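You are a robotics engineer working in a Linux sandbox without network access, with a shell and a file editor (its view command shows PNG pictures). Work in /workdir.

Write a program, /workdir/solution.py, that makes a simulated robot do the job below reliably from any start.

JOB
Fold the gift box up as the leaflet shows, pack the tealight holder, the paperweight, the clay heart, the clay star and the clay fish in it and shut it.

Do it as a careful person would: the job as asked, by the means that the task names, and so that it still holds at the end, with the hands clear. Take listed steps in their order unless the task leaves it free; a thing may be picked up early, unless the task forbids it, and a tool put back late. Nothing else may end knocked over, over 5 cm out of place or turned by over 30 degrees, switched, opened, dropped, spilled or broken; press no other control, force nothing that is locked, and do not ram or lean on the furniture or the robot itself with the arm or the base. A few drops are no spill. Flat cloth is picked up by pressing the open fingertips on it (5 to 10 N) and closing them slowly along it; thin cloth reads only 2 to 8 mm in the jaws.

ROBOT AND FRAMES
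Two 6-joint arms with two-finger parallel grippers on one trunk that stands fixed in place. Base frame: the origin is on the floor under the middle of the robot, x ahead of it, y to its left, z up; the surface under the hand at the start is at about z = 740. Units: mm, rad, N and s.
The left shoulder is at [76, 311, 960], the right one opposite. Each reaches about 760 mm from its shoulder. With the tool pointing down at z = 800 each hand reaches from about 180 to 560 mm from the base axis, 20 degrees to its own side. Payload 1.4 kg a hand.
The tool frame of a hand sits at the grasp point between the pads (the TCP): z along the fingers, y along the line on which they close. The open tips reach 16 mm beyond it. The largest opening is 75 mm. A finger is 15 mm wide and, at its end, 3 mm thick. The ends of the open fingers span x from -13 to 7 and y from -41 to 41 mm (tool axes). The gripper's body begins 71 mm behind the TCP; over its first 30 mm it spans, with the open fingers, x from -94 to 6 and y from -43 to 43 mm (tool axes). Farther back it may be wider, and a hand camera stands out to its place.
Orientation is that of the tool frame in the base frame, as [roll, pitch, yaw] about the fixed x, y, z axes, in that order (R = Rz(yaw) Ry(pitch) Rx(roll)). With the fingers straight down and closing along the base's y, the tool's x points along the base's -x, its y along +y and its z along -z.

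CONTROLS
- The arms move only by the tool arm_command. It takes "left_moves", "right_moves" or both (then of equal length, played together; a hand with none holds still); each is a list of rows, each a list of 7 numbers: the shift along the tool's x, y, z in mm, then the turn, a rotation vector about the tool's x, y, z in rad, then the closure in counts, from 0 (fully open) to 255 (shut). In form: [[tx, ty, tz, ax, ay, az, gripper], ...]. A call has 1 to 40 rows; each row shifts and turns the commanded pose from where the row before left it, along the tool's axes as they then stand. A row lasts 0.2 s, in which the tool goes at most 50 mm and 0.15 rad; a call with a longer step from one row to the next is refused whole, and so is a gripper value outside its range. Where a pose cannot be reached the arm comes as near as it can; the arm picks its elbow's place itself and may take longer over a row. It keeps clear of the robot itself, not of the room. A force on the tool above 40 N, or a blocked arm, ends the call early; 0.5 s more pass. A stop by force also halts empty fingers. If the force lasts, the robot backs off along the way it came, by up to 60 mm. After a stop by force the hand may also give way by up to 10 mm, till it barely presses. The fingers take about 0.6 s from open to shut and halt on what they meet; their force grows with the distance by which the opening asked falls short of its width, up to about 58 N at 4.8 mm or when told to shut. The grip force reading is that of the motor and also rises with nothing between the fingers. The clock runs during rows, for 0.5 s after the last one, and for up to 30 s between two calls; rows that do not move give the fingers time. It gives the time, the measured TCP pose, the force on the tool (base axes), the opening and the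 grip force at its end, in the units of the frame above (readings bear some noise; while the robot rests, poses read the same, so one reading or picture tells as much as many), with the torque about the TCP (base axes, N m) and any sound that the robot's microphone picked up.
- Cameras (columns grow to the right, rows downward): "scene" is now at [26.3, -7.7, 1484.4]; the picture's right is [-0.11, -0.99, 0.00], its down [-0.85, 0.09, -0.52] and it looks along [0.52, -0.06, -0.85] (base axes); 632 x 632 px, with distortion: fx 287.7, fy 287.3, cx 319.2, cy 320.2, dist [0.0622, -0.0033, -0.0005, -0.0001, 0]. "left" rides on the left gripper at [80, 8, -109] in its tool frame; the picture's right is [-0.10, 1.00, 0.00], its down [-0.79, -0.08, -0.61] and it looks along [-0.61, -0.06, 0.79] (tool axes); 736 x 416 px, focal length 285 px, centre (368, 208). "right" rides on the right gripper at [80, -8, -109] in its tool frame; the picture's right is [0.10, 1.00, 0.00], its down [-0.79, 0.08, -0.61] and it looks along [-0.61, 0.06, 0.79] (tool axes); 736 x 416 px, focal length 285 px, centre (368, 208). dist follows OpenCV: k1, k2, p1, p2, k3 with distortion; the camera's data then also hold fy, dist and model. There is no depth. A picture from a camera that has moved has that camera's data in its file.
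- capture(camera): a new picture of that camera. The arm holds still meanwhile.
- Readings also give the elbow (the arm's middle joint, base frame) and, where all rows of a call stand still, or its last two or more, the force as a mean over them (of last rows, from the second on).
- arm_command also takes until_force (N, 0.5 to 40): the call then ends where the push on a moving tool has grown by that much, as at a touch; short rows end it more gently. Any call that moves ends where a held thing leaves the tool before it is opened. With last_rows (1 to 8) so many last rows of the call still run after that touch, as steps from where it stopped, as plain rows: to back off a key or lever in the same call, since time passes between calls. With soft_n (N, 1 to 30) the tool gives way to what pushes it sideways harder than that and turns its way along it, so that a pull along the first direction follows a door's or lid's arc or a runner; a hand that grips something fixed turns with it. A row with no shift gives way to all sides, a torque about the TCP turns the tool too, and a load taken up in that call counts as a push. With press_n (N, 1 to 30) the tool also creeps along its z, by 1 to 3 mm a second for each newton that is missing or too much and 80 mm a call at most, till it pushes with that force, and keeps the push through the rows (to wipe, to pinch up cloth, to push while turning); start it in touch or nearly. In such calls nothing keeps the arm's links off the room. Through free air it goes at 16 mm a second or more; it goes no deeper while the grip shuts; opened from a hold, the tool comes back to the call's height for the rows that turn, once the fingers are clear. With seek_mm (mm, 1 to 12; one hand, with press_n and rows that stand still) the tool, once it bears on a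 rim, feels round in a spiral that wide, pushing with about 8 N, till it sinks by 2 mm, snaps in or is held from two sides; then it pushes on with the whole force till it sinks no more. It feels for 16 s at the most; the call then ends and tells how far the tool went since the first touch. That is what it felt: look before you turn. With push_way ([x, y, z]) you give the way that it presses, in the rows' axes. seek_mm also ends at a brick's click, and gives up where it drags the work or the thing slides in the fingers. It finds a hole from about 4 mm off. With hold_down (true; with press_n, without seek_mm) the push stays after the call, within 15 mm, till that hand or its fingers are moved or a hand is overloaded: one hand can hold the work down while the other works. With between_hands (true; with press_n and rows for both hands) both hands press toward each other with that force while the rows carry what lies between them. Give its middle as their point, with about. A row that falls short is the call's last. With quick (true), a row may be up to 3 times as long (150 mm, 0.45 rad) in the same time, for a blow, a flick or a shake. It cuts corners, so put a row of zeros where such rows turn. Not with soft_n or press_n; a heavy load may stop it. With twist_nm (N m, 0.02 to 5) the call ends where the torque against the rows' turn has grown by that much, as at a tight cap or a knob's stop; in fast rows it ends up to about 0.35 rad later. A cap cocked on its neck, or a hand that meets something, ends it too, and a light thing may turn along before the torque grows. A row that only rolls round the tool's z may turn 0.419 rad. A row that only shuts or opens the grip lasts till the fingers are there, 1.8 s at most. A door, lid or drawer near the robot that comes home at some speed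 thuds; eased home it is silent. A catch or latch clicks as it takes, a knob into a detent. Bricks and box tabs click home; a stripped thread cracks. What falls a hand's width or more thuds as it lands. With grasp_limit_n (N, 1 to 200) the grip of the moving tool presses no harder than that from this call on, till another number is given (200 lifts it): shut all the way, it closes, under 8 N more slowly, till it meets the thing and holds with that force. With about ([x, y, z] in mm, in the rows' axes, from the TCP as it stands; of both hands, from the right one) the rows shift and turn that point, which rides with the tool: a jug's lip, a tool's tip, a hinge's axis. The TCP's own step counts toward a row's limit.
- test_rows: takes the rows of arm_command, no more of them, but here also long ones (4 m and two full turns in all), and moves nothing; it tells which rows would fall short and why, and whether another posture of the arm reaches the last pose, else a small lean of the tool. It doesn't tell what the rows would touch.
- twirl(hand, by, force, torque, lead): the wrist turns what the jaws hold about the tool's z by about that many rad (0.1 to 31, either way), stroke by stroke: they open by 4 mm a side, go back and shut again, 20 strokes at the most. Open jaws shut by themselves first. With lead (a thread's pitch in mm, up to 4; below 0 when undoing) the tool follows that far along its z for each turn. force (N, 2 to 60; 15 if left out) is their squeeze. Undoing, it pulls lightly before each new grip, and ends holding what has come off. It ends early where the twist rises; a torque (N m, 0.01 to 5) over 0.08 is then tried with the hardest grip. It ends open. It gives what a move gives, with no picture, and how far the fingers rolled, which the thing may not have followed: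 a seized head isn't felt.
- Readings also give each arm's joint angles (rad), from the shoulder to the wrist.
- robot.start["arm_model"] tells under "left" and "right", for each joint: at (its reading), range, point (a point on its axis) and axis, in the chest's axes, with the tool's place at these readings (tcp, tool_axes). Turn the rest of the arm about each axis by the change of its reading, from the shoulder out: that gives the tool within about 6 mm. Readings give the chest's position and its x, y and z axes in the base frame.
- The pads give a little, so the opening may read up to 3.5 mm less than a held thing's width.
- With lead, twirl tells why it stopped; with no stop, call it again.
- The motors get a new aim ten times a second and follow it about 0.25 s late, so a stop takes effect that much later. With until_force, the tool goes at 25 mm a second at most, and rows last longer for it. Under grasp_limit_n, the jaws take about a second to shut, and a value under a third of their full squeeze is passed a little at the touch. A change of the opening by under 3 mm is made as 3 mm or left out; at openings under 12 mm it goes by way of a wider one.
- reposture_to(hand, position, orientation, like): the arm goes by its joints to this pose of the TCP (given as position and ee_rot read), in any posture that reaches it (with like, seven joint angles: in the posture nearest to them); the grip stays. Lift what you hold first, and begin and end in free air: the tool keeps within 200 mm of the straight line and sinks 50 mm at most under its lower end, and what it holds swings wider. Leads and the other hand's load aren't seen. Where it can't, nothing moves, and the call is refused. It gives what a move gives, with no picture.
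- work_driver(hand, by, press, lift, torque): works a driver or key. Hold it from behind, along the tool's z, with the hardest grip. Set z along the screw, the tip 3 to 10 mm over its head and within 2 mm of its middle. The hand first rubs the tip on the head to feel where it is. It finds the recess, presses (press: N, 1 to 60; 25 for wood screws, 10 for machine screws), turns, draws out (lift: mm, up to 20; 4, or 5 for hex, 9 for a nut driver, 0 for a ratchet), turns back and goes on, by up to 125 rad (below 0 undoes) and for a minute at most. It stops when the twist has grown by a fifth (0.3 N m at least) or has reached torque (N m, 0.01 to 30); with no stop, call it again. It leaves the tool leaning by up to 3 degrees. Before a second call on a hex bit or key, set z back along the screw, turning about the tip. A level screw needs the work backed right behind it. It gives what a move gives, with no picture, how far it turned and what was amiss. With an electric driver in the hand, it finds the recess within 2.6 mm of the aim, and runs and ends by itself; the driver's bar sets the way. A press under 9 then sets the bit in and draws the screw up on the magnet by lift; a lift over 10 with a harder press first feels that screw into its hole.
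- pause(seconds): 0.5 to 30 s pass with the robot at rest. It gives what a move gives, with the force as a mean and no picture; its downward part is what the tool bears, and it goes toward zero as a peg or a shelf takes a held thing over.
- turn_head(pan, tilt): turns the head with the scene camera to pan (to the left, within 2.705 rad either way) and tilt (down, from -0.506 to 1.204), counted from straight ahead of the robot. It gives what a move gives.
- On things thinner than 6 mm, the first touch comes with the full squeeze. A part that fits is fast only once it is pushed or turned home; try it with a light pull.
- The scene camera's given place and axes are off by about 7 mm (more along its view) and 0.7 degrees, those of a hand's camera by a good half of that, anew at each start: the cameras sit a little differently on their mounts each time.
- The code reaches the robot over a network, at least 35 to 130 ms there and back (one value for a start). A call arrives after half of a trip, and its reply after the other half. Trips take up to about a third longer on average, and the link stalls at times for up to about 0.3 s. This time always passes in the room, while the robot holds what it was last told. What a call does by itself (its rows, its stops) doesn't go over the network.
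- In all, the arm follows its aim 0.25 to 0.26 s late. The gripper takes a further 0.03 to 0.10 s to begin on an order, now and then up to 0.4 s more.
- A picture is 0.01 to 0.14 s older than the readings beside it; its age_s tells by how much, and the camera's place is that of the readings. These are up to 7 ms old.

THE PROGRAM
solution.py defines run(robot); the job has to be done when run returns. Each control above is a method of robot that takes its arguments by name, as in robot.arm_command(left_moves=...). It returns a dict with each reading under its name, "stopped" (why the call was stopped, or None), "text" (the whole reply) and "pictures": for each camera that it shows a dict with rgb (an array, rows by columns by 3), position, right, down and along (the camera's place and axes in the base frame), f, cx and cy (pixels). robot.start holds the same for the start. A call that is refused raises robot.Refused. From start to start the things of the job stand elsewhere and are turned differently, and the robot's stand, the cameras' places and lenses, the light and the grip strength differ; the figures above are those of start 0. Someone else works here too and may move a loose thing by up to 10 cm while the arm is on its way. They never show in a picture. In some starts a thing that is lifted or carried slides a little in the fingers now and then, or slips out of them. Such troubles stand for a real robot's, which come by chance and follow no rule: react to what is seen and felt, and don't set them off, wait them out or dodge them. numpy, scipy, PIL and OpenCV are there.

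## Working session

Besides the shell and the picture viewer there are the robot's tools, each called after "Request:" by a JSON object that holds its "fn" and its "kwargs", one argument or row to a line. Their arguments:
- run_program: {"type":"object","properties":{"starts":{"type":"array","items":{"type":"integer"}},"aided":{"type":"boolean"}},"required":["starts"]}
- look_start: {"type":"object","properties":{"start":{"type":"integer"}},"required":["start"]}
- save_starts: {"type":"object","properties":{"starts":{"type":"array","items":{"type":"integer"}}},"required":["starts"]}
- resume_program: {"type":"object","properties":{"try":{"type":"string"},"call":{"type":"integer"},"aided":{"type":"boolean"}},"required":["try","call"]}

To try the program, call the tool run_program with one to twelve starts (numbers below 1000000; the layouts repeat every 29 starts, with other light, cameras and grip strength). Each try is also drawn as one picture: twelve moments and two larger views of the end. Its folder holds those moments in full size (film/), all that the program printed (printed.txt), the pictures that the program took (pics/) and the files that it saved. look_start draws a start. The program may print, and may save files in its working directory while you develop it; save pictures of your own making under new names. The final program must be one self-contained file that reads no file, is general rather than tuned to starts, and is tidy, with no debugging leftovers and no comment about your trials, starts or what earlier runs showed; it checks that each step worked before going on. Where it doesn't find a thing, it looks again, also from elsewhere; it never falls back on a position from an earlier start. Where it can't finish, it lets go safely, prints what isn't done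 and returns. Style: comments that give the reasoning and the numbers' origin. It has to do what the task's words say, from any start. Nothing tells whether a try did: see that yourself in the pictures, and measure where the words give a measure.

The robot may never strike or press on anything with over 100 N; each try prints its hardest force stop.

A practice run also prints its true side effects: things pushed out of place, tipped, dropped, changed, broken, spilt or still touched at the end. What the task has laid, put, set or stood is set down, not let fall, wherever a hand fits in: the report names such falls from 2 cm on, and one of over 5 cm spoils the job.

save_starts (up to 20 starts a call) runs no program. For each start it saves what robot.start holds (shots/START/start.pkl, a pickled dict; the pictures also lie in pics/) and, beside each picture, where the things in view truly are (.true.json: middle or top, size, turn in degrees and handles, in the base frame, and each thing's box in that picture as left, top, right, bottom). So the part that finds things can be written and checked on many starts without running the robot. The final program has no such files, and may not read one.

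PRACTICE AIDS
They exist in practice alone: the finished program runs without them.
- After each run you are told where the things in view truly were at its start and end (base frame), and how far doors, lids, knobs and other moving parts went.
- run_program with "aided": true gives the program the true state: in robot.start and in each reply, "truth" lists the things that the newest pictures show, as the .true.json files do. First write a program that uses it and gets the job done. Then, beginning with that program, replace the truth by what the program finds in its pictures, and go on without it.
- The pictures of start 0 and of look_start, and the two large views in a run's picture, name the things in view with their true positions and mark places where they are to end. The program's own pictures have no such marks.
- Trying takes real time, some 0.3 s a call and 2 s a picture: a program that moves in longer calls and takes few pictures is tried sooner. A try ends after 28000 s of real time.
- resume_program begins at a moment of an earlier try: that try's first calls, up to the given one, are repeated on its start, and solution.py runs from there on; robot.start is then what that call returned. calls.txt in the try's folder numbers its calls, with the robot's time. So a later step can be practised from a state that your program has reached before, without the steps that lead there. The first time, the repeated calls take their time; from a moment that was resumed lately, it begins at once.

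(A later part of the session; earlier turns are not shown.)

```bash
cd /workdir && cat src/3station.py src/dev.py src/7main.py
```

```text
# ------------------------------------------------- moving about and looking

def tip_of(axes, toward, opening):
    """The lowest corner (tool axes) of the fingertip that lies toward that direction."""
    x = np.interp(axes[2, 0], [-.05, .05], [TIP_FRONT, TIP_BACK])
    return np.array([x, np.sign(axes[:, 1] @ toward) * opening / 2, TIP_Z])


def raised(aim, height):
    return Aim(frame(origin=height * UP) @ aim.pose, aim.opening)


def as_balls(points, radius):
    return np.c_[points, np.full(len(points), radius)]


# One way to do a step: the mm that it has to spare, how well it is liked, the arm, and its lists of Aims.
Plan = namedtuple("Plan", "margin score arm parts")


class Station(Rig):
    """Knows where the table, the box and the items are, and takes the hands among them."""

    def __init__(self, robot):
        super().__init__(robot)
        self.box, self.table, self.scene_camera = np.eye(4), None, None
        self.angles = dict.fromkeys(PANELS, 0.0)
        self.items, self.casts = {}, {}
        self.parked = set()

    def put(self, axes, place, opening=0.0, toward=(0, 0, 0), force=(0, 0, 0)):
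        """The Aim that has one fingertip at a place, pushing with a force (all in the box frame)."""
        tip, turned = axes @ tip_of(axes, np.array(toward, float), opening), self.box[:3, :3]
        return Aim(self.box @ frame(axes, place - tip), opening, np.r_[turned @ force, turned @ np.cross(tip, force)])

    def card_balls(self):
        points = rims(self.angles)
        return as_balls(carry(self.box, points[points[:, 2] > 8]), 2)

    def margin(self, arm, aims):
        """The mm by which Aims keep clear of the arm's limits, of the robot's front and of the leaflet."""
        least, joints = np.inf, None
        for aim in aims:
            joints, miss = arm.solve(aim.pose, joints, aim.push)
            if miss > .5:
                return -10 - miss
            least = min(least, arm.room(joints), arm.room(joints + arm.wind_up(joints, aim.push)[0]),
                        self.table.off_leaflet(arm.balls(joints, aim.opening)))
        return least

    def rate(self, arm, parts, dislike=0.0):
        """A Plan from lists of Aims. More than 20 mm to spare is no better than 20."""
        margin = self.margin(arm, [aim for part in parts for aim in part[:-1:3] + part[-1:]])
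        return Plan(margin, min(margin, 20) - dislike, arm, parts)

    def swept(self, arm, aims):
        balls, joints = [], None
        for aim in aims:
            joints = arm.solve(aim.pose, joints)[0]
            balls.append(arm.balls(joints, aim.opening))
        return np.vstack(balls)

    def route(self, arm, goal, loaded=False):
        """Rows to an Aim by way of the joints, which never meet a limit so. The shoulder lifts the hand
        and its load over the items (20 mm high) and over the card that stands."""
        self.parked.discard(arm)
        first, last, card = arm.aim_joints, arm.solve(goal.pose)[0], self.card_balls()
        path = np.linspace(first, last, int(np.abs(last - first).max() / .08) + 2)
        load = np.array([(x, y, 8) for x in (-22, 22) for y in (-18, 18)] if loaded else np.zeros((0, 3)))

        def lifted(joints, lift):
            return np.clip(joints + [0, -lift, 0, lift, 0, 0], *(arm.limits + [.03, -.03]).T)

        def clear(joints):
            balls = np.vstack([arm.balls(joints, max(goal.opening, arm.opening)), as_balls(carry(arm.true_pose(joints), load), 9)])
            return (balls[:, 2] - balls[:, 3]).min() > TABLE + 28 and apart(balls, card) > 15

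        def in_reach(joints):
            """Draws the hand back from the leaflet, or takes it out from the robot's front, by the elbow."""
            for _ in range(12):
                way = int(self.table is not None and self.table.off_leaflet(arm.balls(joints, OPEN)) < 8) - int(arm.room(joints) < 2.5)
                if way == 0:
                    break
                joints = np.clip(joints + way * np.array([0, -.03, .05, -.02, 0, 0]), *(arm.limits + [.03, -.03]).T)
            return joints

        path = [first] + [in_reach(joints) for joints in path[1:-1]] + [last]
        lifts = maximum_filter1d([next((lift for lift in np.arange(0, .7, .025) if clear(lifted(joints, lift))), .7)
                                  for joints in path], 5)
        poses = [arm.true_pose(lifted(joints, lift)) for joints, lift in zip(path, lifts)]
        return self.track(arm, [Aim(poses[0])] + [Aim(pose, goal.opening) for pose in poses[1:] + [goal.pose]], 25 if loaded else 35)

    def travel(self, arm, goal, loaded=False):
        """Takes a hand through free air to an Aim."""
        self.play({arm: self.route(arm, goal, loaded)}, carrying=loaded)
        note(self, "hover", arm, goal)  # DEV

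    def travel_together(self, goals, **options):
        """Takes the hands to their Aims. Where their ways come close, one sets off later."""
        routes = {arm: self.route(arm, goal) for arm, goal in goals.items()}
        if len(routes) == 2:
            first, second = ([self.swept(arm, [aim]) for aim in route] for arm, route in routes.items())
            room, rows = np.array([[apart(a, b) for b in second] for a in first]), np.arange(-60, 60)
            delay = max(range(-len(second), len(first)), key=lambda delay: -abs(delay) / 4 + min(
                25, room[np.clip(rows, 0, len(first) - 1), np.clip(rows - delay, 0, len(second) - 1)].min()))
            routes = {arm: route[:1] * wait + route for (arm, route), wait in zip(routes.items(), (-delay, delay))}
        self.play(routes, **options)

    @staticmethod
    def rest(arm):
        """Up and out to the side, clear of the box and of the scene camera's view."""
        return frame(stance(180 + 30 * arm.side), [290, 500 * arm.side, TABLE + 200])

    def park(self, *arms):
        arms = [arm for arm in arms or self.arms.values() if arm not in self.parked]
        if arms:
            self.travel_together({arm: Aim(self.rest(arm), arm.opening) for arm in arms}, grasp_limit_n=200)
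            self.parked.update(arms)

    def let_go(self, arm):
        """Eases a push off, then lifts the hand."""
        self.move(arm, [raised(Aim(arm.aim), height) for height in (4, 34)], 14)

    def retreat(self):
        """After a trouble: the hands open a little, back out along their fingers and go to rest.
        There they are given their poses anew, since rows only tell changes."""
        for arm in self.arms.values():
            opening = min(OPEN, arm.gap + 16) if arm.squeeze > 2 and arm.opening > 0 or 1 < arm.gap > arm.opening + 1 else arm.opening
            back = Aim(arm.pose @ frame(origin=[0, 0, -12]), opening)
            for aims in [] if arm in self.parked else [[Aim(arm.pose, opening)] * 4 + [back], None]:
                try:
                    self.move(arm, aims, 12) if aims else self.park(arm)
                except Trouble as trouble:
                    print(f"While the {arm.name} hand backed out: {trouble}")
        for arm in self.arms.values():
            joints = arm.solve(self.rest(arm))[0]
            pose = arm.chain(joints)[0]
            try:
                self.take(self.robot.reposture_to(hand=arm.name, position=pose[:3, 3].tolist(), like=np.insert(joints, 2, 0).tolist(),
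                                                  orientation=Rotation.from_matrix(pose[:3, :3]).as_euler("xyz").tolist()))
            except self.robot.Refused as refusal:
                print(f"The {arm.name} hand cannot go to rest: {refusal}")
                continue
            arm.command, arm.aim, arm.aim_joints, arm.push = pose, self.rest(arm), joints, np.zeros(6)
            self.parked.add(arm)

    def survey(self):
        """Finds the flat blank. The head then stays as it is, so the scene camera's pose stays known."""
        self.park()
        for pan, tilt in ((0, 1.0), (0, .85), (.25, 1.0), (-.25, 1.0)):
            self.take(self.robot.turn_head(pan=pan, tilt=tilt))
            view = View(self.picture("scene"))
            found = find_blank(view)
            if found:
                self.box, self.scene_camera = found
                self.casts["scene"] = np.median(table_tints(view, inv(self.box) @ self.scene_camera), 0)
                view = View(view.picture, self.scene_camera, self.casts["scene"])
                self.table = Table(view, self.box)
                self.spot_items(view)
                return
        raise Trouble("the flat blank is not in sight")

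    def view(self, arm=None):
        """A new picture from a hand's camera, or from the scene camera."""
        name, camera = (arm.name, arm.pose @ arm.mount) if arm else ("scene", self.scene_camera)
        return View(self.picture(name), camera, self.casts[name])

    def on_floor(self, point):
        return np.all(np.abs(carry(inv(self.box), point)[:2]) < [SIDE_X, WALL_Y])

    def find(self, view, name, near=None):
        """An item on the table or on the box's floor; with `near`, within 130 mm of that place."""
        def allowed(middle):
            return self.table.inside(middle) > -15 and self.table.off_leaflet(as_balls([middle], 0)) > -15 \
                and (near is None or norm((middle - near)[:2]) < 130)

        item = find_item(view, name, allowed)
        x, y, _ = carry(inv(self.box), item.middle) if item else (999, 0, 0)
        return find_item(view, name, allowed, TABLE + CARD) if abs(x) < SIDE_X and LID_END < y < WALL_Y else item

    def spot_items(self, view):
        self.items = {name: item for name in ITEMS if (item := self.find(view, name))}

    def look(self, guesses=({},)):
        """Parks the hands and finds the box, the folds that the guesses name, and the items."""
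        self.park()
        view = self.view()
        for _ in range(3):
            before, tracker = self.box, Tracker(view, self.box)
            self.box, angles = tracker.fit(self.box, self.angles, guesses)
            if norm((self.box - before)[:3, 3]) < 30:
                break
        self.angles = angles
        self.spot_items(view)
        seen(self, list(guesses[0]), tracker.misfit(self.box, angles))  # DEV

    def box_moved(self):
        """Someone may have moved the box while the hands were on their way."""
        misfit = Tracker(self.view(), self.box).misfit(self.box, self.angles)
        if misfit > .02: log("   misfit", round(misfit, 3))  # DEV
        return misfit > .07

    def check_box(self):
        if self.box_moved():
            raise Trouble("the box is no longer where it was")

    def viewpoints(self, arm):
        """Poses over the blank that differ as much as they can in the joints, in the order of a short tour."""
        s, poses, joints = arm.side, [], []
        for facing in np.arange(180 - 120, 180 + 121, 30):
            for lean_x, lean_y in ((0, 0), (-25, 0), (0, 30 * s), (-20, 38 * s), (10, 15 * s), (-10, -15 * s)):
                for target, height in (((-30, 60 * s - 40), 110), ((30, 130 * s - 70), 90), ((20, -30), 140)):
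                    axes = self.box[:3, :3] @ stance(facing, lean_x, lean_y)
                    # The target lies a little beyond the fingertips in the picture.
                    sight, camera = axes @ [-.42, 0, .91], axes @ arm.given_mount[:3, 3]
                    spot = carry(self.box, [*target, 0])
                    pose = frame(axes, spot + sight * (height + camera[2]) / sight[2] - camera)
                    if sight[2] < -.6 and self.margin(arm, [Aim(pose, OPEN)]) > 22:
                        poses.append(pose)
                        joints.append(arm.solve(pose)[0])
        joints = np.array(joints) * [2, 2, 1.5, 1.5, 2, .8]
        chosen = [int(norm(joints - joints.mean(0), axis=1).argmin())]
        while len(chosen) < 10:
            chosen.append(int(norm(joints[:, None] - joints[chosen], axis=2).min(1).argmax()))
        tour = [chosen.pop(0)]
        while chosen:
            tour.append(chosen.pop(int(norm(joints[chosen] - joints[tour[-1]], axis=1).argmin())))
        return [poses[i] for i in tour]

    def calibrate(self, arm):
        """The readings are off by degrees, but the blank's outline tells the hand camera's true pose."""
        sightings, views, tints = [], [], []
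        for pose in self.viewpoints(arm):
            self.travel(arm, Aim(pose, OPEN))
            view = View(self.picture(arm.name))
            guess = inv(self.box) @ arm.pose @ arm.mount
            camera, weight, count, scatter = search_outline(view, guess, 9 if len(sightings) < 1 else 4.5)
            log(arm.name, count, round(scatter, 2), (camera[:3, 3] - guess[:3, 3]).round(1))  # DEV
            views.append(view)
            if count >= 70 and scatter < .35:
                sightings.append(Sighting(arm, self.box @ camera, weight))
                tints.extend(table_tints(view, camera))
                fit_arm(arm, sightings)
        misses = fit_arm(arm, sightings, views[0], finger_edges(views, arm.given_mount, OPEN))
        log(misses.round(1), np.degrees(arm.fix[:6]).round(1), arm.fix[6:9].round(1), arm.fix[12:15].round(1))  # DEV
        self.park(arm)
        if np.sum(misses < 3) < 5:
            raise Trouble(f"the {arm.name} hand's camera does not make out the blank")
        self.casts[arm.name] = np.median(tints, 0)


import pickle, glob, os, builtins, time, traceback
np.set_printoptions(precision=1, suppress=True, linewidth=170)
LOG = []
def log(*a):
    with open('out.txt', 'a') as f: builtins.print(*a, file=f)
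LONG = {'right side': 'near side', 'left side': 'far side', 'right front ear': 'near front ear', 'left front ear': 'far front ear', 'right back ear': 'near back ear', 'left back ear': 'far back ear', 'front wall': 'front', 'wall top': 'top', 'inner wall': 'inner', 'back wall': 'back', 'lid': 'lid', 'lid flap': 'flap', 'right lid wing': 'near wing', 'left lid wing': 'far wing'}
def print(*a): pass
def ab(n): return ''.join(w[0] for w in n.split()) if ' ' in n else n
def th_of(reply): return {t['name']: t for t in reply.get('truth', [])}
def ang(reply): return {LONG[k[9:]]: t['now'] for k, t in th_of(reply).items() if 'now' in t}
def keep(j, camera, reply):
    j.shot = reply
    LOG.append((camera, dict(box=j.box, angles=dict(j.angles), cam=j.scene_camera, state={a.name: (a.pose @ a.mount) for a in j.arms.values()}), reply))
def true_box(j, reply):
    b = th_of(reply).get('gift box')
    if not b: return ''
    if not hasattr(j, 'off'): j.off = j.box[:2, 3] - b['centre'][:2]
    return f"err {j.box[:2, 3] - j.off - b['centre'][:2]} {(np.degrees(yaw_of(j.box)) - b['yaw']) % 360 - 180:.1f}" + (f" tilt {b['tilt']}" if b['tilt'] else '')
def true_item(j, name):
    t = th_of(j.shot).get(name)
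    return t and hasattr(j, 'off') and f"err {j.items[name].middle[:2] - j.off - t['centre'][:2]}"
def seen(j, loose, misfit):
    A = ang(j.shot)
    log(f" look {j.reply['time']:.0f} box {j.box[:2, 3]} {np.degrees(yaw_of(j.box)):.1f}", true_box(j, j.shot), f"fit {misfit:.3f}", *[f"{ab(n)}={j.angles[n]:.0f}({A.get(n, '')})" for n in loose], 'no:' + ','.join(n[-5:] for n in ITEMS if n not in j.items) if len(j.items) < 5 else '')
def changes(j):
    A = ang(j.reply); old = getattr(j, 'last_ang', {}); j.last_ang = {**old, **A}
    return ' '.join(f"{ab(n)}={v}" for n, v in A.items() if abs(v - old.get(n, 0)) > 1.5)
def note(j, what, arm, aim, extra=None, tilt=False):
    A = ang(j.reply); old = getattr(j, 'last_ang', {}); j.last_ang = {**old, **A}
    miss = arm.miss(aim) @ j.box[:3, :3]
    if what == 'hover' and norm(miss) < 6: return
    log(f"    {what} {arm.name[0]} miss {miss}", '' if extra is None else f"x {extra @ j.box[:3, :3]}", f"gap {arm.gap} {arm.squeeze}", f"tilt {np.degrees(turn_of(aim.pose[:3, :3] @ arm.pose[:3, :3].T)) @ j.box[:3, :3]}" if tilt else '', *[f"{ab(n)}={v}" for n, v in A.items() if abs(v - old.get(n, 0)) > 1.5], true_box(j, j.reply) if what in ('tuck', 'dwelt', 'met', 'pushed', 'snap') else '')
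class Counting:
    def __init__(s, robot): s.r = robot; s.n = 0; s.start = robot.start; s.Refused = robot.Refused
    def __getattr__(s, k):
        f = getattr(s.r, k)
        def g(*a, **kw):
            s.n += 1; return f(*a, **kw)
        return g
def mark(j, index):
    d = {k: v for k, v in j.__dict__.items() if k not in ('robot', 'reply', 'shot', 'left', 'right', 'arms', 'parked', 'table', 'items')}
    d.update(items={n: tuple(i) for n, i in j.items.items()}, arms={n: a.__dict__ for n, a in j.arms.items()}, parked=[a.name for a in j.parked], table=j.table and j.table.__dict__, calls=j.robot.n)
    pickle.dump(d, open(f'state_{index}.pkl', 'wb'))
def load(j, run, index):
    d = pickle.load(open(glob.glob(f'/workdir/runs/{run}*/state_{index}.pkl')[0], 'rb'))
    for n, a in d.pop('arms').items(): j.arms[n].__dict__.update(a)
    j.items = {n: Item(*i) for n, i in d.pop('items').items()}
    j.parked = {j.arms[n] for n in d.pop('parked')}; j.table = Table.__new__(Table); j.table.__dict__.update(d.pop('table')); j.table.__dict__.setdefault('leaflet', on_table(600, 143, 0)); j.table.__dict__.setdefault('half_width', 212); j.robot.n = d.pop('calls'); j.__dict__.update(d)
def run(robot):
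    j = Job(Counting(robot)); steps = j.steps(); t0 = time.time()
    if FROM: load(j, *FROM)
    try:
        for index, (name, step) in list(enumerate(steps))[FROM[1] if FROM else 0:UPTO]:
            mark(j, index); log(f"== {index} {name} (call {j.robot.n}, {j.reply['time']:.0f} s, real {time.time() - t0:.0f}, near {getattr(j, 'nearest', 0):.0f})"); j.nearest = 999
            step()
        mark(j, index + 1); log(f"== DONE call {j.robot.n} real {time.time() - t0:.0f}")
    except Exception as e:
        log('== FAILED', repr(e) if isinstance(e, Trouble) else traceback.format_exc()[-900:])
    pickle.dump(LOG, open('log.pkl', 'wb'))


def run(robot):
    job = Job(robot)
    steps = job.steps()
    for index, (name, step) in enumerate(steps):
        try:
            step()
        except (Trouble, robot.Refused) as trouble:
            job.retreat()
            print(f"Gave up: {trouble}. Not done: " + "; ".join(name for name, _ in steps[index:]) + ".")
            return
    print("The box is folded, packed and shut.")
```

```bash
cd /workdir && cat src/6lid.py && cat dev/x3.py
```

```text
# -------------------------------------------------------------------- the lid

class Job(Folder):
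    def __init__(self, robot):
        super().__init__(robot)
        self.pinched = set()

    def touch(self, axes, place, force=(0, 0, 0), opening=0.0):
        """The Aim that has the point between the fingertips at a place."""
        return pushing(Aim(self.box @ frame(axes, place - axes @ TIP), opening), self.box[:3, :3] @ force)

    def lid_push(self, first, last):
        """Aims that come from behind and push the lid on; the angles are those of back wall and lid together."""
        axes, lid = stance(180, -15, -40), min(self.angles["lid"], first)

        def aim(total, off=0):
            back = min(total - lid, 90)
            if total < 58:
                # The lid still overhangs, so its end rides on the finger's side.
                point, _, inward = underside("lid", LID, back=back, lid=total - back)
                point, reach = point + 24 * axes[:, 2] - 6 * axes[:, 1], LID
            else:
                # The fingertip moves toward the crease to leave the lid's end to the other hand.
                reach = np.interp(total, [95, 125], [140, 100])
                point, _, inward = underside("lid", reach, back=back, lid=total - back)
                point = point - 1.5 * inward
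            return self.touch(axes, point - off * FRONT, (off == 0) * MOMENT / reach * inward)

        return [aim(first, 60), aim(first, 25)], [aim(total) for total in np.linspace(first, last, int((last - first) / 9) + 2)]

    def back_plans(self):
        """The jaws take the flap flat and hoist the lid by it; then the fingertips can push from behind."""
        def aim(back, flap, opening, off=0):
            point, onward, inward = underside("flap", 20, back=back, flap=flap)
            axes = about("x", 90 - back - max(flap, 60)) @ stance(180, -25)
            return self.touch(axes, point + CARD / 2 * inward + off * onward, opening=opening)

        rest = self.angles["flap"]
        take = [aim(0, rest, 50, 45), aim(0, rest, 50), aim(0, rest, 25)] + [aim(0, 60, 0)] * 4
        hoist = [aim(back, 60, 0) for back in np.linspace(6, 50, 8)]
        drop = [aim(24, 60, 0), aim(24, 60, 50), aim(24, 60, 50), aim(24, 60, 50, 45)]
        near, push = self.lid_push(max(17, self.angles["back"] + self.angles["lid"]), 112)
        leave = [Aim(aim.pose, 0) for aim in sum(self.lid_push(55, 112), [])[::-1]]
        plan = self.rate(self.right, [near] * (self.angles["back"] > 12) + [take, hoist, drop, near, push, leave])
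        # Once the lid is up, the box cannot be slid any more; so there has to be room to shut it, too.
        yield plan._replace(margin=min(plan.margin, self.rate(self.right, self.lid_push(112, 140)).margin, self.choose(self.tuck_plans)[0]))

    def raise_back(self, attempt):
        # The left hand holds the floor down at the three spots that are farthest from the items.
        items = np.vstack([item_balls(item) for item in self.items.values()])
        spots = sorted(product(range(-45, 46, 15), range(-10, 41, 10)),
                       key=lambda spot: -min(22, apart(as_balls([carry(self.box, [*spot, 13])], 0), items)) + norm(np.subtract(spot, (0, 30))) / 20)
        arm, holder, (*_, take, hoist, drop, near, push, leave) = self.begin(self.back_plans, spots[:3], -14 * UP)
        if self.angles["back"] <= 12:
            self.move(arm, take[1:], 12, grasp_limit_n=30)
            self.move(arm, hoist, 12)
            self.wait(3)
            self.move(arm, drop, 14)
            self.angles.update(back=14, lid=4)
            self.travel(arm, near[0])
        self.move(arm, near[1:], 14)
        self.move(arm, push, 10)
        self.wait(3)
        note(self, "pushed", arm, push[-1])  # DEV
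        self.move(arm, leave, 20)
        self.angles.update(back=42, lid=6)
        self.let_go(holder)

    def straddle(self, lean, lid, flap, off=0.0):
        """The Aim that has one fingertip on the flap, with the push that both creases take, and the
        other just over the lid, so that the lid cannot slip up and away."""
        reach = 27
        upper, _, down = underside("lid", LID - 20, back=90, lid=lid)
        lower, onward, inward = underside("flap", reach, back=90, lid=lid, flap=flap)
        upper = upper - np.interp(flap, [50, 90], [9, 4]) * down
        axes = stance(180, 0, np.degrees(np.arctan2(upper[2] - lower[2], lower[1] - upper[1]))) @ about("y", lean)
        push = MOMENT / reach * np.clip((flap - 35) / 55, 0, .9)
        drag = (MOMENT - push * (reach + LID * np.cos(np.radians(flap)))) / (LID * np.sin(np.radians(flap)))
        return self.put(axes, lower - off * axes[:, 2], norm(lower - upper), FRONT, (off == 0) * (push * inward + drag * onward))

    def tuck_plans(self, bend=103):
        """The left hand's part in shutting the lid. From 97 degrees on, the flap's edge clears the front wall;
        bent much farther, the flap would lose the spring that holds the lid shut."""
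        flap, steep, top = np.clip(self.angles["flap"], 40, 70), stance(180, 0, 45), np.array([0, 80.5, 54])
        # High up, the hand reaches far only with its wrist leaning toward the robot.
        for lean in (0, -12, -24):
            def flush(lid, lean_y, opening, force):
                point, _, inward = underside("lid", LID - 24, back=90, lid=lid)
                return self.put(stance(180, 0, lean_y) @ about("y", lean), point, opening, -FRONT, force * inward)

            hover = self.straddle(lean, 48, flap, 25)
            hold = [self.touch(steep, top + 12 * UP), self.touch(steep, top, -14 * UP)]
            rise = [self.touch(steep, top + 5 * UP), self.touch(steep, top + [0, 45, 20]),
                    self.touch(stance(180, lean, 25), top + [0, 60, 120], opening=hover.opening), hover]
            meet = [self.straddle(lean, 48, flap), self.straddle(lean, 56, flap + 8)]
            tuck = [self.straddle(lean, lid, angle) for lid, angle in (
                (59, max(62, flap + 12)), (61, 78), (63, 90), (65, bend - 3), (68, bend), (71, bend), (74, bend), (78, bend - 2))]
            home = [flush(78, 28, 45, 3), flush(79, 18, 60, 3), flush(80, 8, OPEN, 3.5), flush(86, 8, OPEN, 3.5), flush(90, 8, OPEN, 3.5)]
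            yield self.rate(self.left, [hold, rise[:3], rise[3:], meet, tuck, home], abs(lean) / 3)

    def shut_lid(self, attempt):
        """The right hand pushes the lid over while the left holds the front wall. The left then takes the lid
        over by its flap, and the right backs the box up while the flap is bent in behind the front wall."""
        left, right = self.left, self.right
        hold, rise, hover, meet, tuck, home = self.choose(lambda: self.tuck_plans(103 + 3 * attempt))[1][0].parts
        near, push = self.lid_push(max(50, self.angles["back"] + self.angles["lid"]), 140)
        self.travel_together({left: hold[0], right: near[0]})
        self.check_box()
        self.press(left, hold[1])
        self.move(right, near[1:], 14)
        self.move(right, push, 10)
        note(self, "pushed", right, push[-1])  # DEV
        self.move(left, rise + hover, 16)
        self.move(left, meet, 7)
        note(self, "met", left, meet[-1])  # DEV
        planned, behind, wall = self.box, stance(180, -15, -40), np.array([0, -90, 47.])
        backing = self.touch(behind, wall)
        self.move(right, [self.touch(behind, np.array(place)) for place in ([0, -60, 135.], [0, -115, 90.], wall - 25 * FRONT)]
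                  + [pushing(backing, 1.5 * self.box[:3, 1])], 14)

        def backed(aim, step):
            """The right hand meets the left one's push, and tells where the box has got to."""
            push = max(1, -aim.push[:3] @ self.box[:3, 1])
            self.play({left: self.track(left, aim, step), right: self.track(right, pushing(backing, push * self.box[:3, 1]), step)})
            self.box = self.box @ frame(origin=(carry(inv(self.box) @ right.pose, TIP)[1] - wall[1]) * FRONT)

        def followed(aim):
            return aim._replace(pose=self.box @ inv(planned) @ aim.pose)

        extra = np.zeros(3)
        for aim in tuck:
            backed(pushing(followed(aim), extra), 4)
            extra = left.make_up(extra, followed(aim), 3, np.diag([0, 1, 1]))
            note(self, "tuck", left, followed(aim), extra)  # DEV
        backed(Aim(left.aim, left.opening, .7 * home[0].push), 6)
        self.move(left, [followed(aim) for aim in home[:-1]], 5)
        self.steer(left, [followed(home[-1])] * 2, 3, self.box[:3, 0], 5)
        self.wait(3)
        self.angles.update(back=88, lid=92, flap=88)
        self.let_go(left)
        self.move(right, self.touch(behind, wall + [0, -25, 20]), 10)

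    def shut(self):
        ajar = [{"back": back, "lid": lid, "flap": flap} for back, lid in (
            (0, 0), (14, 4), (28, 5), (42, 6), (48, 20), (48, 34), (52, 48), (70, 55), (85, 65), (88, 78)) for flap in (40, 55, 70)]
        guesses = ajar[9:] + [{"back": 88, "lid": 92, "flap": 88}]
        self.achieve("fold the back wall up", lambda attempt: self.angles["back"] + self.angles["lid"] > 35, self.raise_back, ajar[:15])
        self.achieve("shut the lid", lambda attempt: self.angles["back"] > 80 and self.angles["back"] + self.angles["lid"] > 174,
                     self.shut_lid, guesses)

    def steps(self):
        """The leaflet's steps in their order. The items go in before the back wall comes up, as the lid
        would then stand in their way."""
        steps = [("find the blank", self.survey)]
        steps += [(f"find the {arm.name} arm's errors", partial(self.calibrate, arm)) for arm in self.arms.values()]
        steps += [("look at the blank", self.look), ("slide the blank into reach", self.centre)]
        steps += [(f"fold the {name} up", partial(self.fold_up, name, 150, 76)) for name in ("near side", "far side")]
        steps += [(f"fold the {side} {end} ear in", partial(self.fold_ear, f"{side} {end} ear"))
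                  for end in ("front", "back") for side in ("near", "far")]
        steps += [("roll the front wall", self.fold_front)]
        # The wings lean in, so that they find their way; the flap stays springy, so that it holds the lid shut.
        steps += [(f"fold the {name} up", partial(self.fold_up, name, angle, enough))
                  for name, angle, enough in (("far wing", 158, 88), ("near wing", 158, 86), ("flap", 95, 35))]
        steps += [(f"pack the {name}", partial(self.pack, name)) for name in ITEMS]
        return steps + [("shut the box", self.shut)]
def _steps(j):
    S = Job.real_steps(j)
    def rakes():
        for n in ITEMS:
            for _ in range(2):
                if n in j.items and min(norm((j.items[n].middle - a.points[0])[:2]) for a in j.arms.values()) > 665:
                    j.attempt(lambda: j.rake(n)); log('  now', n in j.items and j.items[n].middle)
    return S[:7] + S[12:15] + [('top', lambda: j.lift_edge('top')), ('rakes', rakes)]
Job.real_steps = Job.steps; Job.steps = _steps
```

```bash
cd /workdir && for s in 10 14; do echo "#### $s"; sed -n '/== 5/,$p' runs/072_start$s/out.txt | cut -c1-230 | grep -v follow | head -60; done
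```

```text
#### 10
== 5 fold the near side up (call 70, 158 s, real 259, near 308)
  plan left 17.0 18.8 [ 0.1 -0.2 -1. ] (30, array([ 29.8, -52.7,   4.3]))
    hold r miss [-0.1  1.8 -1.3] x [ 5.4  0.2 19.7] gap 0.0 39.1  
    met l miss [-4.3 -1.  -0.3]  gap 60.9 3.4 tilt [0.  2.  0.2] err [0.6 0.3] 0.7
    stood l miss [-3.5 -0.2 -0.7]  gap 60.5 1.3 tilt [-0.2  1.9  0. ] ns=5.0 
    nip l miss [-2.9 -0.1 -0.7]  gap 58.8 11.1 tilt [0.1 2.  0.2] 
    tipped l miss [-2.5 -0.4 -0.4]  gap 54.7 6.7 tilt [-0.   1.5  0.2] ns=26.8 
    waited l miss [-2.5 -0.4 -0.4]  gap 54.7 6.7 tilt [0.1 1.5 0.2] 
 look 197 box [415.2  12.9] -0.5 err [ 1.8 -0.5] 0.5 fit 0.000 
  plan left 38.1 20.0 [ 0.1 -0.4 -0.9] (30, array([ 19.9, -27.7,   3.3]))
    hold r miss [ 1.3 -2.  -2.2] x [ 2.  -0.7 22.4] gap 0.0 39.5  ns=9.9 
    dwelt l miss [ 7.7 -2.9  1.3]  gap 34.7 4.3  err [ 1.8 -0.5] 0.5
 look 258 box [415.2  12.9] -0.6 err [ 1.7 -0.4] 0.4 fit 0.000 ns=82() 
== 6 fold the far side up (call 117, 258 s, real 419, near 33)
  plan left 18.5 9.5 [-0.1 -0.5 -0.9] (30, array([-41.1, -22.3,   5.5]))
    hold r miss [-1.2 -0.  -1.6] x [-5.7 -0.5 21.5] gap 0.0 39.2  ns=84.9 nbe=-6.0 nfe=-6.1 
    met l miss [ 1.6  1.4 -2. ]  gap 60.5 3.1 tilt [ 0.4 -0.3 -0.1] err [ 0.7 -0.4] 0.4
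    stood l miss [ 1.5  1.  -1.9]  gap 60.2 2.8 tilt [ 0.8 -0.1  0.6] fs=3.7 
    nip l miss [ 0.5  1.1 -1.9]  gap 58.1 9.5 tilt [0.9 0.1 0.6] 
    tipped l miss [ 3.9  1.7 -2. ]  gap 47.9 0.1 tilt [ 0.7 -0.6  0.3] fs=1.5 
    waited l miss [ 5.4  1.4 -1.1]  gap 44.5 0.1 tilt [ 0.5 -1.   0.3] 
TROUBLE the edge of the far side slipped out of the pinch
 look 305 box [415.7  13. ] -0.5 err [ 1.2 -0.4] 0.5 fit 0.000 
  plan left 12.7 3.6 [-0.1 -0.5 -0.9] (30, array([-41.1, -22.3,   5.5]))
    hold r miss [-2.   1.5 -1.6] x [-6.4  0.1 20.8] gap 0.0 39.5  
    met l miss [ 1.9  0.6 -1.9]  gap 60.9 3.8 tilt [ 0.3 -0.1 -0.2] err [ 1.2 -0.4] 0.5
    stood l miss [ 1.8 -0.5 -1.3]  gap 60.5 3.3 tilt [ 0.2 -0.7  0.6] fs=4.3 
    nip l miss [ 0.3 -0.2 -2.1]  gap 57.8 5.9 tilt [ 0.3 -0.2  0.3] 
  !! 326.9 stopped in row 12 (left hand): the arm was blocked (hand on something outside); the commanded pose is now the measured one []
TROUBLE stopped in row 12 (left hand): the arm was blocked (hand on something outside); the commanded pose is now the measured one
 look 344 box [417.   13.4] -0.8 err [1.6 0. ] 0.2 fit 0.000 
  plan left 22.0 10.9 [-0.1 -0.5 -0.9] (30, array([-41.1, -22.3,   5.5]))
    hold r miss [-2.7  1.8 -1.6] x [-7.3  0.5 20.8] gap 0.0 39.0  fs=4.1 
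    met l miss [ 2.9 -0.3 -1.7]  gap 60.5 4.2 tilt [ 0.3 -0.8 -0.3] err [1.6 0. ] 0.2
    stood l miss [ 2.  -0.3 -1.8]  gap 60.2 2.1 tilt [ 0.3 -0.7  0.2] fs=7.2 
    nip l miss [ 1.  -0.3 -2. ]  gap 57.8 7.5 tilt [ 0.5 -0.6  0.1] 
  !! 365.3 stopped in row 12 (left hand): the arm was blocked (hand on something outside); the commanded pose is now the measured one []
TROUBLE stopped in row 12 (left hand): the arm was blocked (hand on something outside); the commanded pose is now the measured one
 look 382 box [418.4  14.1] -0.9 err [ 2.  -0.2] 0.1 fit 0.000 
  plan left 16.1 7.0 [-0.1 -0.5 -0.9] (30, array([-41.1, -22.3,   5.5]))
    hold r miss [-1.6 -0.  -1.6] x [-6.6 -1.1 20.4] gap 0.0 39.5  
    met l miss [ 4.2 -1.1 -1.8]  gap 60.5 4.0 tilt [ 0.2 -1.  -0.2] err [ 2.  -0.2] 0.1
    stood l miss [ 2.9 -1.1 -1.5]  gap 60.5 3.0 tilt [ 0.4 -0.8  0.1] fs=11.1 
    nip l miss [ 1.9 -1.  -1.9]  gap 58.1 8.0 tilt [ 0.4 -0.5  0.1] fs=12.7 
  !! 403.1 stopped in row 12 (left hand): the arm was blocked (hand on something outside); the commanded pose is now the measured one []
TROUBLE stopped in row 12 (left hand): the arm was blocked (hand on something outside); the commanded pose is now the measured one
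 look 420 box [419.6  14.5] -1.1 err [2.2 0.1] -0.1 fit 0.000 
  plan left 8.2 -0.9 [-0.1 -0.5 -0.9] (30, array([-41.1, -22.3,   5.5]))
    hold r miss [-1.5 -0.8 -1.5] x [-6.6 -0.5 21.2] gap 0.0 39.4  fs=9.7 
    met l miss [ 5.   1.1 -1.8]  gap 61.2 3.5 tilt [ 0.3 -0.9 -0.2] err [2.2 0.1] -0.1
    stood l miss [ 3.5  0.8 -1.4]  gap 60.9 2.6 tilt [ 0.6 -1.2  0.3] fs=12.2 
    nip l miss [ 2.7  0.9 -1.4]  gap 59.5 6.9 tilt [ 0.6 -1.   0.1] 
  !! 442.0 stopped in row 12 (left hand): the arm was blocked (hand on something outside); the commanded pose is now the measured one []
TROUBLE stopped in row 12 (left hand): the arm was blocked (hand on something outside); the commanded pose is now the measured one
 look 459 box [420.1  14.9] -1.1 err [2.7 0.5] -0.1 fit 0.000 
  plan left 20.1 10.9 [-0.1 -0.5 -0.9] (30, array([-41.1, -22.3,   5.5]))
    hold r miss [-2.6  0.4 -1.5] x [-6.4  1.3 22.9] gap 0.0 38.8  fs=11.5 
    met l miss [ 4.8  1.  -1.7]  gap 60.2 3.3 tilt [ 0.4 -1.2 -0.1] err [2.7 0.5] -0.1
    stood l miss [ 3.4  0.5 -1.3]  gap 60.2 3.0 tilt [ 0.4 -1.   0.1] fs=14.1 
    nip l miss [ 1.6  1.2 -1.9]  gap 55.4 7.7 tilt [ 0.4 -0.6 -0. ] fs=16.0 
#### 14
== 5 fold the near side up (call 59, 148 s, real 231, near 307)
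  plan left 13.6 18.8 [ 0.1 -0.2 -1. ] (30, array([ 29.8, -52.7,   4.3]))
    hold r miss [ 0.9  0.2 -1. ] x [ 2.1 -0.5 19.9] gap 0.0 44.5  
    met l miss [-4.4 -2.8 -0.1]  gap 60.6 3.2 tilt [-0.9  1.3  0. ] err [-0.7  0.1] -0.3
    stood l miss [-3.6 -2.7  1.3]  gap 60.4 1.9 tilt [-0.9  1.2 -0.1] ns=4.2 
    nip l miss [-2.9 -2.7  1.2]  gap 58.2 11.0 tilt [-1.1  1.2 -0. ] 
    tipped l miss [-2.8 -3.   1.3]  gap 54.8 8.0 tilt [-1.1  1.1  0.5] ns=25.5 
    waited l miss [-2.9 -3.   1.3]  gap 54.6 7.5 tilt [-1.1  1.1  0.5] 
 look 187 box [438.1  14.7] 0.5 err [ 0.8 -0.3] -0.5 fit 0.000 
  plan left 43.3 20.0 [ 0.1 -0.4 -0.9] (30, array([ 49.8, -22.5,   3.9]))
    hold r miss [ 0.9 -2.2 -2.1] x [ 1.8 -1.4 19. ] gap 0.0 44.7  ns=9.1 
    dwelt l miss [-0.8  1.2 -4.7]  gap 33.2 0.1  nfe=-20.8 nbe=-20.8 err [-0.2 -0.3] 0.5
 look 245 box [437.8  15.1] 0.2 err [-0.5  0.1] 0.2 fit 0.000 ns=83() 
== 6 fold the far side up (call 98, 245 s, real 386, near 33)
  plan left -47.8 -56.8 [-0.1 -0.5 -0.9]
    slid r miss [-2.1 -1.6 -0.2] x [-6.1 -1.7  0. ] gap 0.0 45.0  nfe=-8.6 
    slid l miss [7.  1.1 0.5] x [-3.8 -0.5  0. ] gap 0.0 42.9  
 look 272 box [413.9  11.7] 0.9 err [-1.4 -0.3] -0.1 fit 0.001 
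  plan left 14.6 5.5 [-0.1 -0.5 -0.9] (30, array([-41.1, -22.3,   5.5]))
    hold r miss [-1.5 -2.9 -1. ] x [-5.7 -0.  20.3] gap 0.0 44.6  ns=85.4 nbe=-8.6 
    met l miss [-1.1  3.4 -1.2]  gap 61.2 4.3 tilt [0.3 0.3 0.1] err [-1.4 -0.3] -0.1
    stood l miss [-0.8  2.5  0.4]  gap 60.8 3.0 tilt [0.3 0.5 0.8] fs=4.5 
    nip l miss [-1.7  2.2  0.2]  gap 58.4 9.7 tilt [0.5 0.5 0.7] 
  !! 292.6 stopped in row 12 (left hand): the arm was blocked (hand on something outside); the commanded pose is now the measured one []
TROUBLE stopped in row 12 (left hand): the arm was blocked (hand on something outside); the commanded pose is now the measured one
 look 309 box [414.5  12.4] 1.1 err [0.2 0.4] 0.1 fit 0.001 
  plan left 7.6 -1.4 [-0.1 -0.5 -0.9] (30, array([-41.1, -22.3,   5.5]))
    hold r miss [-1.8  1.1 -0.8] x [-5.8 -0.5 19.6] gap 0.0 44.3  
    met l miss [ 0.5  1.7 -1.2]  gap 60.2 3.8 tilt [ 0.3 -0.3 -0.1] err [0.2 0.4] 0.1
    stood l miss [1.  0.2 0.8]  gap 60.0 2.6 tilt [ 0.2 -0.4  0.4] fs=8.9 
    nip l miss [0.1 0.3 0.7]  gap 57.8 9.9 tilt [ 0.2 -0.1  0.2] 
  !! 331.5 stopped in row 12 (left hand): the arm was blocked (hand on something outside); the commanded pose is now the measured one []
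TROUBLE stopped in row 12 (left hand): the arm was blocked (hand on something outside); the commanded pose is now the measured one
 look 348 box [414.7  13.6] 1.3 err [-0.6  0.6] -0.7 fit 0.001 
  plan left 20.5 10.9 [-0.1 -0.5 -0.9] (30, array([-41.1, -22.3,   5.5]))
    hold r miss [-0.3  0.6 -0.6] x [-7.8 -1.8 22.2] gap 0.0 44.0  
  !! 363.1 stopped in row 11 (left hand): the arm was blocked (hand on something outside); the commanded pose is now the measured one []
TROUBLE stopped in row 11 (left hand): the arm was blocked (hand on something outside); the commanded pose is now the measured one
 look 379 box [408.8  13.9] 2.7 err [ 0.5 -0.1] -0.3 fit 0.001 
  plan left 21.5 10.9 [-0.1 -0.5 -0.9] (30, array([-41.1, -22.3,   5.5]))
    hold r miss [-1.8  0.  -0.7] x [-5.4  1.2 20.5] gap 0.0 44.4  
    met l miss [ 2.4  2.2 -1.3]  gap 60.4 3.8 tilt [ 0.3 -0.8  0. ] err [-0.5 -0.1] -0.3
    stood l miss [1.9 1.4 0.7]  gap 60.2 3.2 tilt [ 0.3 -0.1  0.5] fs=13.1 
    nip l miss [0.8 1.3 0.6]  gap 57.6 8.0 tilt [ 0.4 -0.2  0.5] 
  !! 400.1 stopped in row 12 (left hand): the arm was blocked (hand on something outside); the commanded pose is now the measured one []
TROUBLE stopped in row 12 (left hand): the arm was blocked (hand on something outside); the commanded pose is now the measured one
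 look 417 box [409.   15.3] 3.2 err [0.7 0.3] -0.8 fit 0.001 
  plan left 17.6 8.6 [-0.1 -0.5 -0.9] (30, array([-41.1, -22.3,   5.5]))
    hold r miss [-0.3  1.  -0.6] x [-5.  -0.2 21.9] gap 0.0 44.0  fs=11.2 
    met l miss [ 3.4  0.1 -1. ]  gap 60.6 3.7 tilt [ 0.1 -1.  -0.2] err [-0.3  0.3] -0.8
    stood l miss [ 2.1 -0.4  1.1]  gap 60.4 3.4 tilt [ 0.  -0.7  0.2] fs=14.3 
    nip l miss [ 1.3 -0.2  0.8]  gap 58.0 8.7 tilt [-0.1 -0.7 -0. ] 
    tipped l miss [-1.  -0.3  0.3]  gap 51.0 5.7 tilt [ 0.5  0.  -0.1] fs=35.1 
    waited l miss [-2.4 -1.2  0.4]  gap 47.8 4.6 tilt [-0.1  0.4 -0.5] 
TROUBLE the edge of the far side slipped out of the pinch
 look 465 box [409.  16.] 3.7 err [ 0.7 -0. ] -0.3 fit 0.001 
  plan left 27.5 10.9 [-0.  -0.5 -0.9] (30, array([-41.1, -22.3,   5.5]))
    hold r miss [-1.1 -0.3 -0.8] x [-6.6 -0.7 21.1] gap 0.0 44.4  fs=14.9 
    met l miss [ 3.9  0.3 -1.1]  gap 60.4 3.8 tilt [ 0.3 -0.9 -0.4] err [-0.3 -0. ] -0.3
    stood l miss [ 2.7 -0.6  1. ]  gap 60.4 3.4 tilt [ 0.  -0.5  0.1] fs=18.2 
```

```bash
cd /workdir && cat tmp/off.py; grep -h "  lead" runs/072_start*/out.txt | sort | uniq -c | sort -k4 -n | tail; for s in 19 22 4; do echo "#### $s"; sed -n '/== 6/,/== 7/p' runs/072_start$s/out.txt | cut -c1-150 | grep -v follow | head -40; done; head -c 1500 runs/072_start14/calls.txt | tail -c 600; ls runs/072_start14
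```

```text
"""helpers: a Job rebuilt offline from a state file"""
import pickle, glob, sys
src = ''.join(open(f).read() for f in sorted(glob.glob('/workdir/src/[1-6]*.py'))) + open('/workdir/src/dev.py').read().replace('def print(*a): pass','')
exec(compile(src,'sol','exec'))
def log(*a): print(*a)
class R0:
    class Refused(Exception): pass
    def __init__(s): s.start=pickle.load(open(sorted(glob.glob('/workdir/shots/*/start.pkl'))[0],'rb')); s.n=0
def job(run,index):
    j=Job(R0()); load(j,run,index); return j
def lead(arm,aim):
    q=arm.solve(aim.pose,None,aim.push)[0]; w=arm.wind_up(q,aim.push); a,b=arm.chain(q)[0],arm.chain(q+w)[0]
    L=arm.LEAD; arm.LEAD=1e9; full=arm.wind_up(q,aim.push); arm.LEAD=L
    return f"dist {norm(a[:3,3]-b[:3,3]):.0f} ang {norm(turn_of(inv(a)@b)):.2f} scale {norm(w)/(norm(full)+1e-9):.2f} lead {np.round(w*100)} q {np.round(q*10)}"
      1   lead left 636 1.49
      1   lead left 652 1.14
      1   lead left 655 1.14
      1   lead left 683 1.53
      2   lead left 683 1.52
      1   lead left 684 1.51
      1   lead left 684 1.53
      1   lead left 685 1.51
      1   lead left 687 1.61
      1   lead left 690 1.6
#### 19
== 6 fold the far side up (call 98, 230 s, real 381, near 28)
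  plan left 25.3 10.9 [-0.1 -0.5 -0.9] (30, array([-41.1, -22.3,   5.5]))
    hold r miss [-0.6  1.8 -0.1] x [-5.8 -0.1 17.8] gap 0.0 43.9  ns=86.5 nbe=-11.0 nfe=-11.1 
    met l miss [ 2.1 -1.4 -1.9]  gap 61.0 3.6 tilt [ 0.2 -0.6 -0.3] err [-0.2  0.4] -0.3
    stood l miss [ 1.2 -2.3 -1. ]  gap 60.7 2.4 tilt [ 0.5 -0.7  0.2] fs=3.0 
    nip l miss [ 0.4 -1.9 -0.9]  gap 58.6 10.4 tilt [ 0.5 -0.6  0.2] 
    tipped l miss [ 2.3 -2.5 -0.1]  gap 45.6 0.0 tilt [-0.1 -0.8 -0.6] 
    waited l miss [ 2.4 -2.5 -0.2]  gap 45.6 0.1 tilt [-0.1 -0.8 -0.6] 
TROUBLE the edge of the far side slipped out of the pinch
 look 278 box [401.4  10.9] 0.9 err [0.6 0.4] -0.1 fit 0.000 
  plan left 20.7 10.9 [-0.1 -0.5 -0.9] (30, array([-41.1, -22.3,   5.5]))
    hold r miss [-1.5 -0.7 -0.5] x [-4.1  0.4 20.8] gap 0.0 43.9  
    met l miss [ 3.2 -0.8 -1.5]  gap 60.2 3.2 tilt [ 0.  -0.9 -0.4] err [0.6 0.4] -0.1
    stood l miss [ 2.4 -1.2 -1.1]  gap 60.2 3.0 tilt [ 0.2 -0.5  0.2] fs=7.7 
    nip l miss [ 1.2 -1.3 -1.3]  gap 57.4 7.4 tilt [ 0.3 -0.4  0.1] 
  !! 299.4 stopped in row 12 (left hand): the arm was blocked; the commanded pose is now the measured one []
TROUBLE stopped in row 12 (left hand): the arm was blocked; the commanded pose is now the measured one
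 look 317 box [402.4  11.6] 0.7 err [0.5 0.2] -0.3 fit 0.000 
  plan left 19.5 12.9 [-0.1 -0.3 -0.9] (30, array([-20.6, -27.7,   4.7]))
    hold r miss [ 0.1  1.6 -0.4] x [-6.4  1.1 22.4] gap 0.0 43.4  fs=6.8 
    met l miss [ 3.4  2.3 -1.9]  gap 61.0 3.6 tilt [ 0.5 -0.8 -0.2] err [0.5 0.2] -0.3
    stood l miss [ 2.9  1.9 -0.7]  gap 60.7 3.0 tilt [ 0.7 -1.   0.2] fs=9.5 
    nip l miss [ 1.7  2.  -0.7]  gap 57.8 5.8 tilt [ 0.5 -1.   0.2] 
    tipped l miss [-2.3  2.4 -1.5]  gap 49.4 6.0 tilt [ 1.   0.2 -0. ] fs=29.8 
    waited l miss [-2.   2.1 -1.2]  gap 49.4 6.0 tilt [ 1.   0.1 -0.1] 
 look 355 box [403.6  12. ] 0.7 err [1.8 0.5] -0.3 fit 0.000 
  plan left 25.7 18.7 [ 0.  -0.4 -0.9] (30, array([-47.9, -20.9,   5.6]))
    hold r miss [-3.2  1.4 -0.5] x [-8.4 -0.1 20.9] gap 0.0 43.4  fs=12.0 
  !! 387.0 stopped in row 1 (left hand): the arm was blocked (hand on something outside); the commanded pose is now the measured one []
TROUBLE stopped in row 1 (left hand): the arm was blocked (hand on something outside); the commanded pose is now the measured one
 look 403 box [367.5  12.4] 6.1 err [-1.3  0.9] 0.1 fit 0.000 fs=82() 
== 7 fold the far wing up (call 172, 403 s, real 657, near 30)
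#### 22
== 6 fold the far side up (call 122, 270 s, real 469, near 28)
  plan left 21.4 13.4 [-0.1 -0.3 -0.9] (30, array([-20.6, -27.7,   4.7]))
    hold r miss [-2.5  0.7 -2. ] x [-6.9  0.7 22.7] gap 0.0 44.4  ns=87.8 nbe=-13.6 nfe=-13.6 
    met l miss [ 1.6  1.3 -1.6]  gap 60.8 3.5 tilt [ 0.4 -0.2  0. ] err [-0.1 -0.4] -0.0
    stood l miss [2.8 0.5 0.4]  gap 60.6 2.4 tilt [ 0.5 -0.6  0.4] fs=3.4 
    nip l miss [2.1 0.7 0.4]  gap 58.8 11.4 tilt [ 0.3 -0.6  0.3] 
  !! 291.8 stopped in row 12 (left hand): the arm was blocked (hand on something outside); the commanded pose is now the measured one []
TROUBLE stopped in row 12 (left hand): the arm was blocked (hand on something outside); the commanded pose is now the measured one
 look 308 box [362.1  10.3] 0.7 err [1.5 0.3] -0.3 fit 0.000 
  plan left 20.5 10.9 [-0.1 -0.5 -0.9] (30, array([-41.1, -22.3,   5.5]))
    hold r miss [-2.8 -0.1 -1.6] x [-5.8  0.8 22.6] gap 0.0 43.7  fs=7.0 
    met l miss [ 3.4 -0.4 -2. ]  gap 60.6 4.0 tilt [ 0.1 -0.8 -0.2] err [0.5 0.3] -0.3
    stood l miss [ 3.8 -1.5  0.7]  gap 60.3 3.2 tilt [-0.2 -1.1  0.2] fs=9.4 
    nip l miss [ 2.1 -0.9 -0.3]  gap 58.2 11.2 tilt [ 0.2 -0.5  0. ] fs=11.3 
    tipped l miss [ 0.4 -0.3 -1.4]  gap 54.6 7.1 tilt [ 0.1 -0.4 -0.3] fs=31.1 
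    waited l miss [ 0.4 -0.4 -1.3]  gap 54.3 6.9 tilt [ 0.1 -0.4 -0.3] 
 look 347 box [362.5  10.5] 1.0 err [0.9 0.5] -0.0 fit 0.000 
  plan left 23.5 20.0 [-0.1 -0.4 -0.9] (29, array([-27.9, -20.9,   5.6]))
    hold r miss [-4.4  0.8 -1.9] x [-6.9 -3.2 23.4] gap 0.0 44.4  fs=12.8 
    dwelt l miss [ 0.1 -0.7 -3.1]  gap 34.1 1.0  fs=145.9 ffe=-27.1 fbe=-27.1 err [-0.1 -0.5] -0.0
 look 406 box [362.5  11.7] 1.2 err [-0.  -0.3] 0.2 fit 0.000 fs=72() 
  plan left 24.0 20.0 [-0.1 -0.4 -0.9] (30, array([-47.9, -20.9,   5.6]))
    hold r miss [-4.5  0.9 -2. ] x [-6.3 -2.3 23.4] gap 0.0 44.2  fs=73.8 ffe=-12.3 fbe=-12.3 
    dwelt l miss [-1.3 -2.6 -2.6]  gap 34.6 2.1  err [-0.  -1.3] -0.8
 look 463 box [362.4  13.1] 1.9 err [-0.1  0.2] -0.1 fit 0.001 fs=85() 
== 7 fold the far wing up (call 198, 463 s, real 801, near 30)
#### 4
== 6 fold the far side up (call 131, 319 s, real 487, near 31)
  plan left -77.6 -86.7 [-0.1 -0.5 -0.9]
    slid r miss [-5.   1.1 -1.3] x [-6.6 -0.1  0. ] gap 0.0 38.1  nfe=-11.4 ns=86.3 
    slid l miss [-1.7  2.6 -2.6] x [-7.1  0.   0. ] gap 0.0 36.3  
 look 347 box [376.  10.] -0.1 err [ 0.9 -0.7] -0.1 fit 0.008 
  plan left 14.6 5.5 [-0.1 -0.5 -0.9] (30, array([-21.1, -52.3,   5.5]))
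    hold r miss [-2.7  0.9 -2.1] x [-8.8 -4.2 23.7] gap 0.0 38.5  nbe=-11.4 
    met l miss [ 0.5 -1.4 -1.1]  gap 60.4 4.2 tilt [-0.1 -0.  -0.2] err [ 0.9 -0.7] -0.1
    stood l miss [ 1.1 -2.7 -2.4]  gap 60.0 2.2 tilt [ 0.1 -0.1  0. ] fs=3.7 
    nip l miss [ 0.2 -2.9 -2.8]  gap 58.1 10.5 tilt [ 0.4 -0.1 -0. ] 
  !! 369.2 stopped in row 12 (left hand): the arm was blocked (hand on something outside); the commanded pose is now the measured one []
TROUBLE stopped in row 12 (left hand): the arm was blocked (hand on something outside); the commanded pose is now the measured one
 look 386 box [376.8  10.4] 0.2 err [ 2.7 -0.4] 0.2 fit 0.008 
  plan left 7.6 -1.5 [-0.1 -0.5 -0.9] (30, array([-21.1, -52.3,   5.5]))
    hold r miss [-0.9  0.7 -2.2] x [-7.5 -2.1 22.5] gap 0.0 37.7  fs=6.5 
    met l miss [ 2.4 -2.8 -2.1]  gap 60.4 3.2 tilt [-0.2 -1.1 -0.5] err [ 1.7 -0.4] 0.2
    stood l miss [ 3.6 -4.8 -2.3]  gap 60.4 3.0 tilt [-0.4 -1.1  0. ] fs=9.1 
    nip l miss [ 2.7 -4.5 -2.6]  gap 58.5 10.5 tilt [-0.3 -0.9 -0.2] 
    tipped l miss [-0.9 -4.1 -4.4]  gap 54.3 6.0 tilt [-0.2 -0.  -0.6] fs=30.8 
    waited l miss [-0.9 -4.2 -4.4]  gap 54.3 5.5 tilt [-0.2 -0.  -0.6] 
 look 424 box [377.4  10.9] 0.7 err [ 2.3 -0.9] -0.3 fit 0.007 
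  plan left 19.4 18.0 [ 0.  -0.4 -0.9] (30, array([-28.3, -50.3,   3.4]))
    hold r miss [-3.1  2.  -1.9] x [-8.5 -2.  22.7] gap 0.0 38.0  fs=12.7 
  !! 453.0 stopped in row 1 (left hand): the arm was blocked (hand on something outside); the commanded pose is now the measured one []
TROUBLE stopped in row 1 (left hand): the arm was blocked (hand on something outside); the commanded pose is now the measured one
 look 470 box [342.8  11.5] 6.9 err [ 0.7 -0.3] -0.1 fit 0.009 fs=80() 
== 7 fold the far wing up (call 194, 470 s, real 725, near 31)
46 117.7 s arm_command
47 117.8 s capture
48 127.7 s arm_command
49 127.8 s capture
50 130.4 s arm_command
51 135.2 s arm_command
52 136.0 s arm_command
53 136.8 s arm_command
54 137.5 s arm_command
55 138.7 s arm_command
56 140.5 s arm_command
57 142.3 s arm_command
58 148.3 s arm_command
59 148.4 s capture
60 157.0 s arm_command
61 157.1 s capture
62 160.4 s arm_command
63 163.2 s arm_command
64 165.2 s arm_command
65 166.8 s arm_command
66 170.3 s arm_command
67 174.8 s pause
68 177.0 s arm_command
69 178.4 s arm_command
70 180.6 s arm_command
71 187.4 s arm_command
72 187.5 s capture
73 19calls.txt
film
film.png
log.pkl
out.txt
pics
printed.txt
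solution.py
state_0.pkl
state_1.pkl
state_2.pkl
state_3.pkl
state_4.pkl
state_5.pkl
state_6.pkl
```

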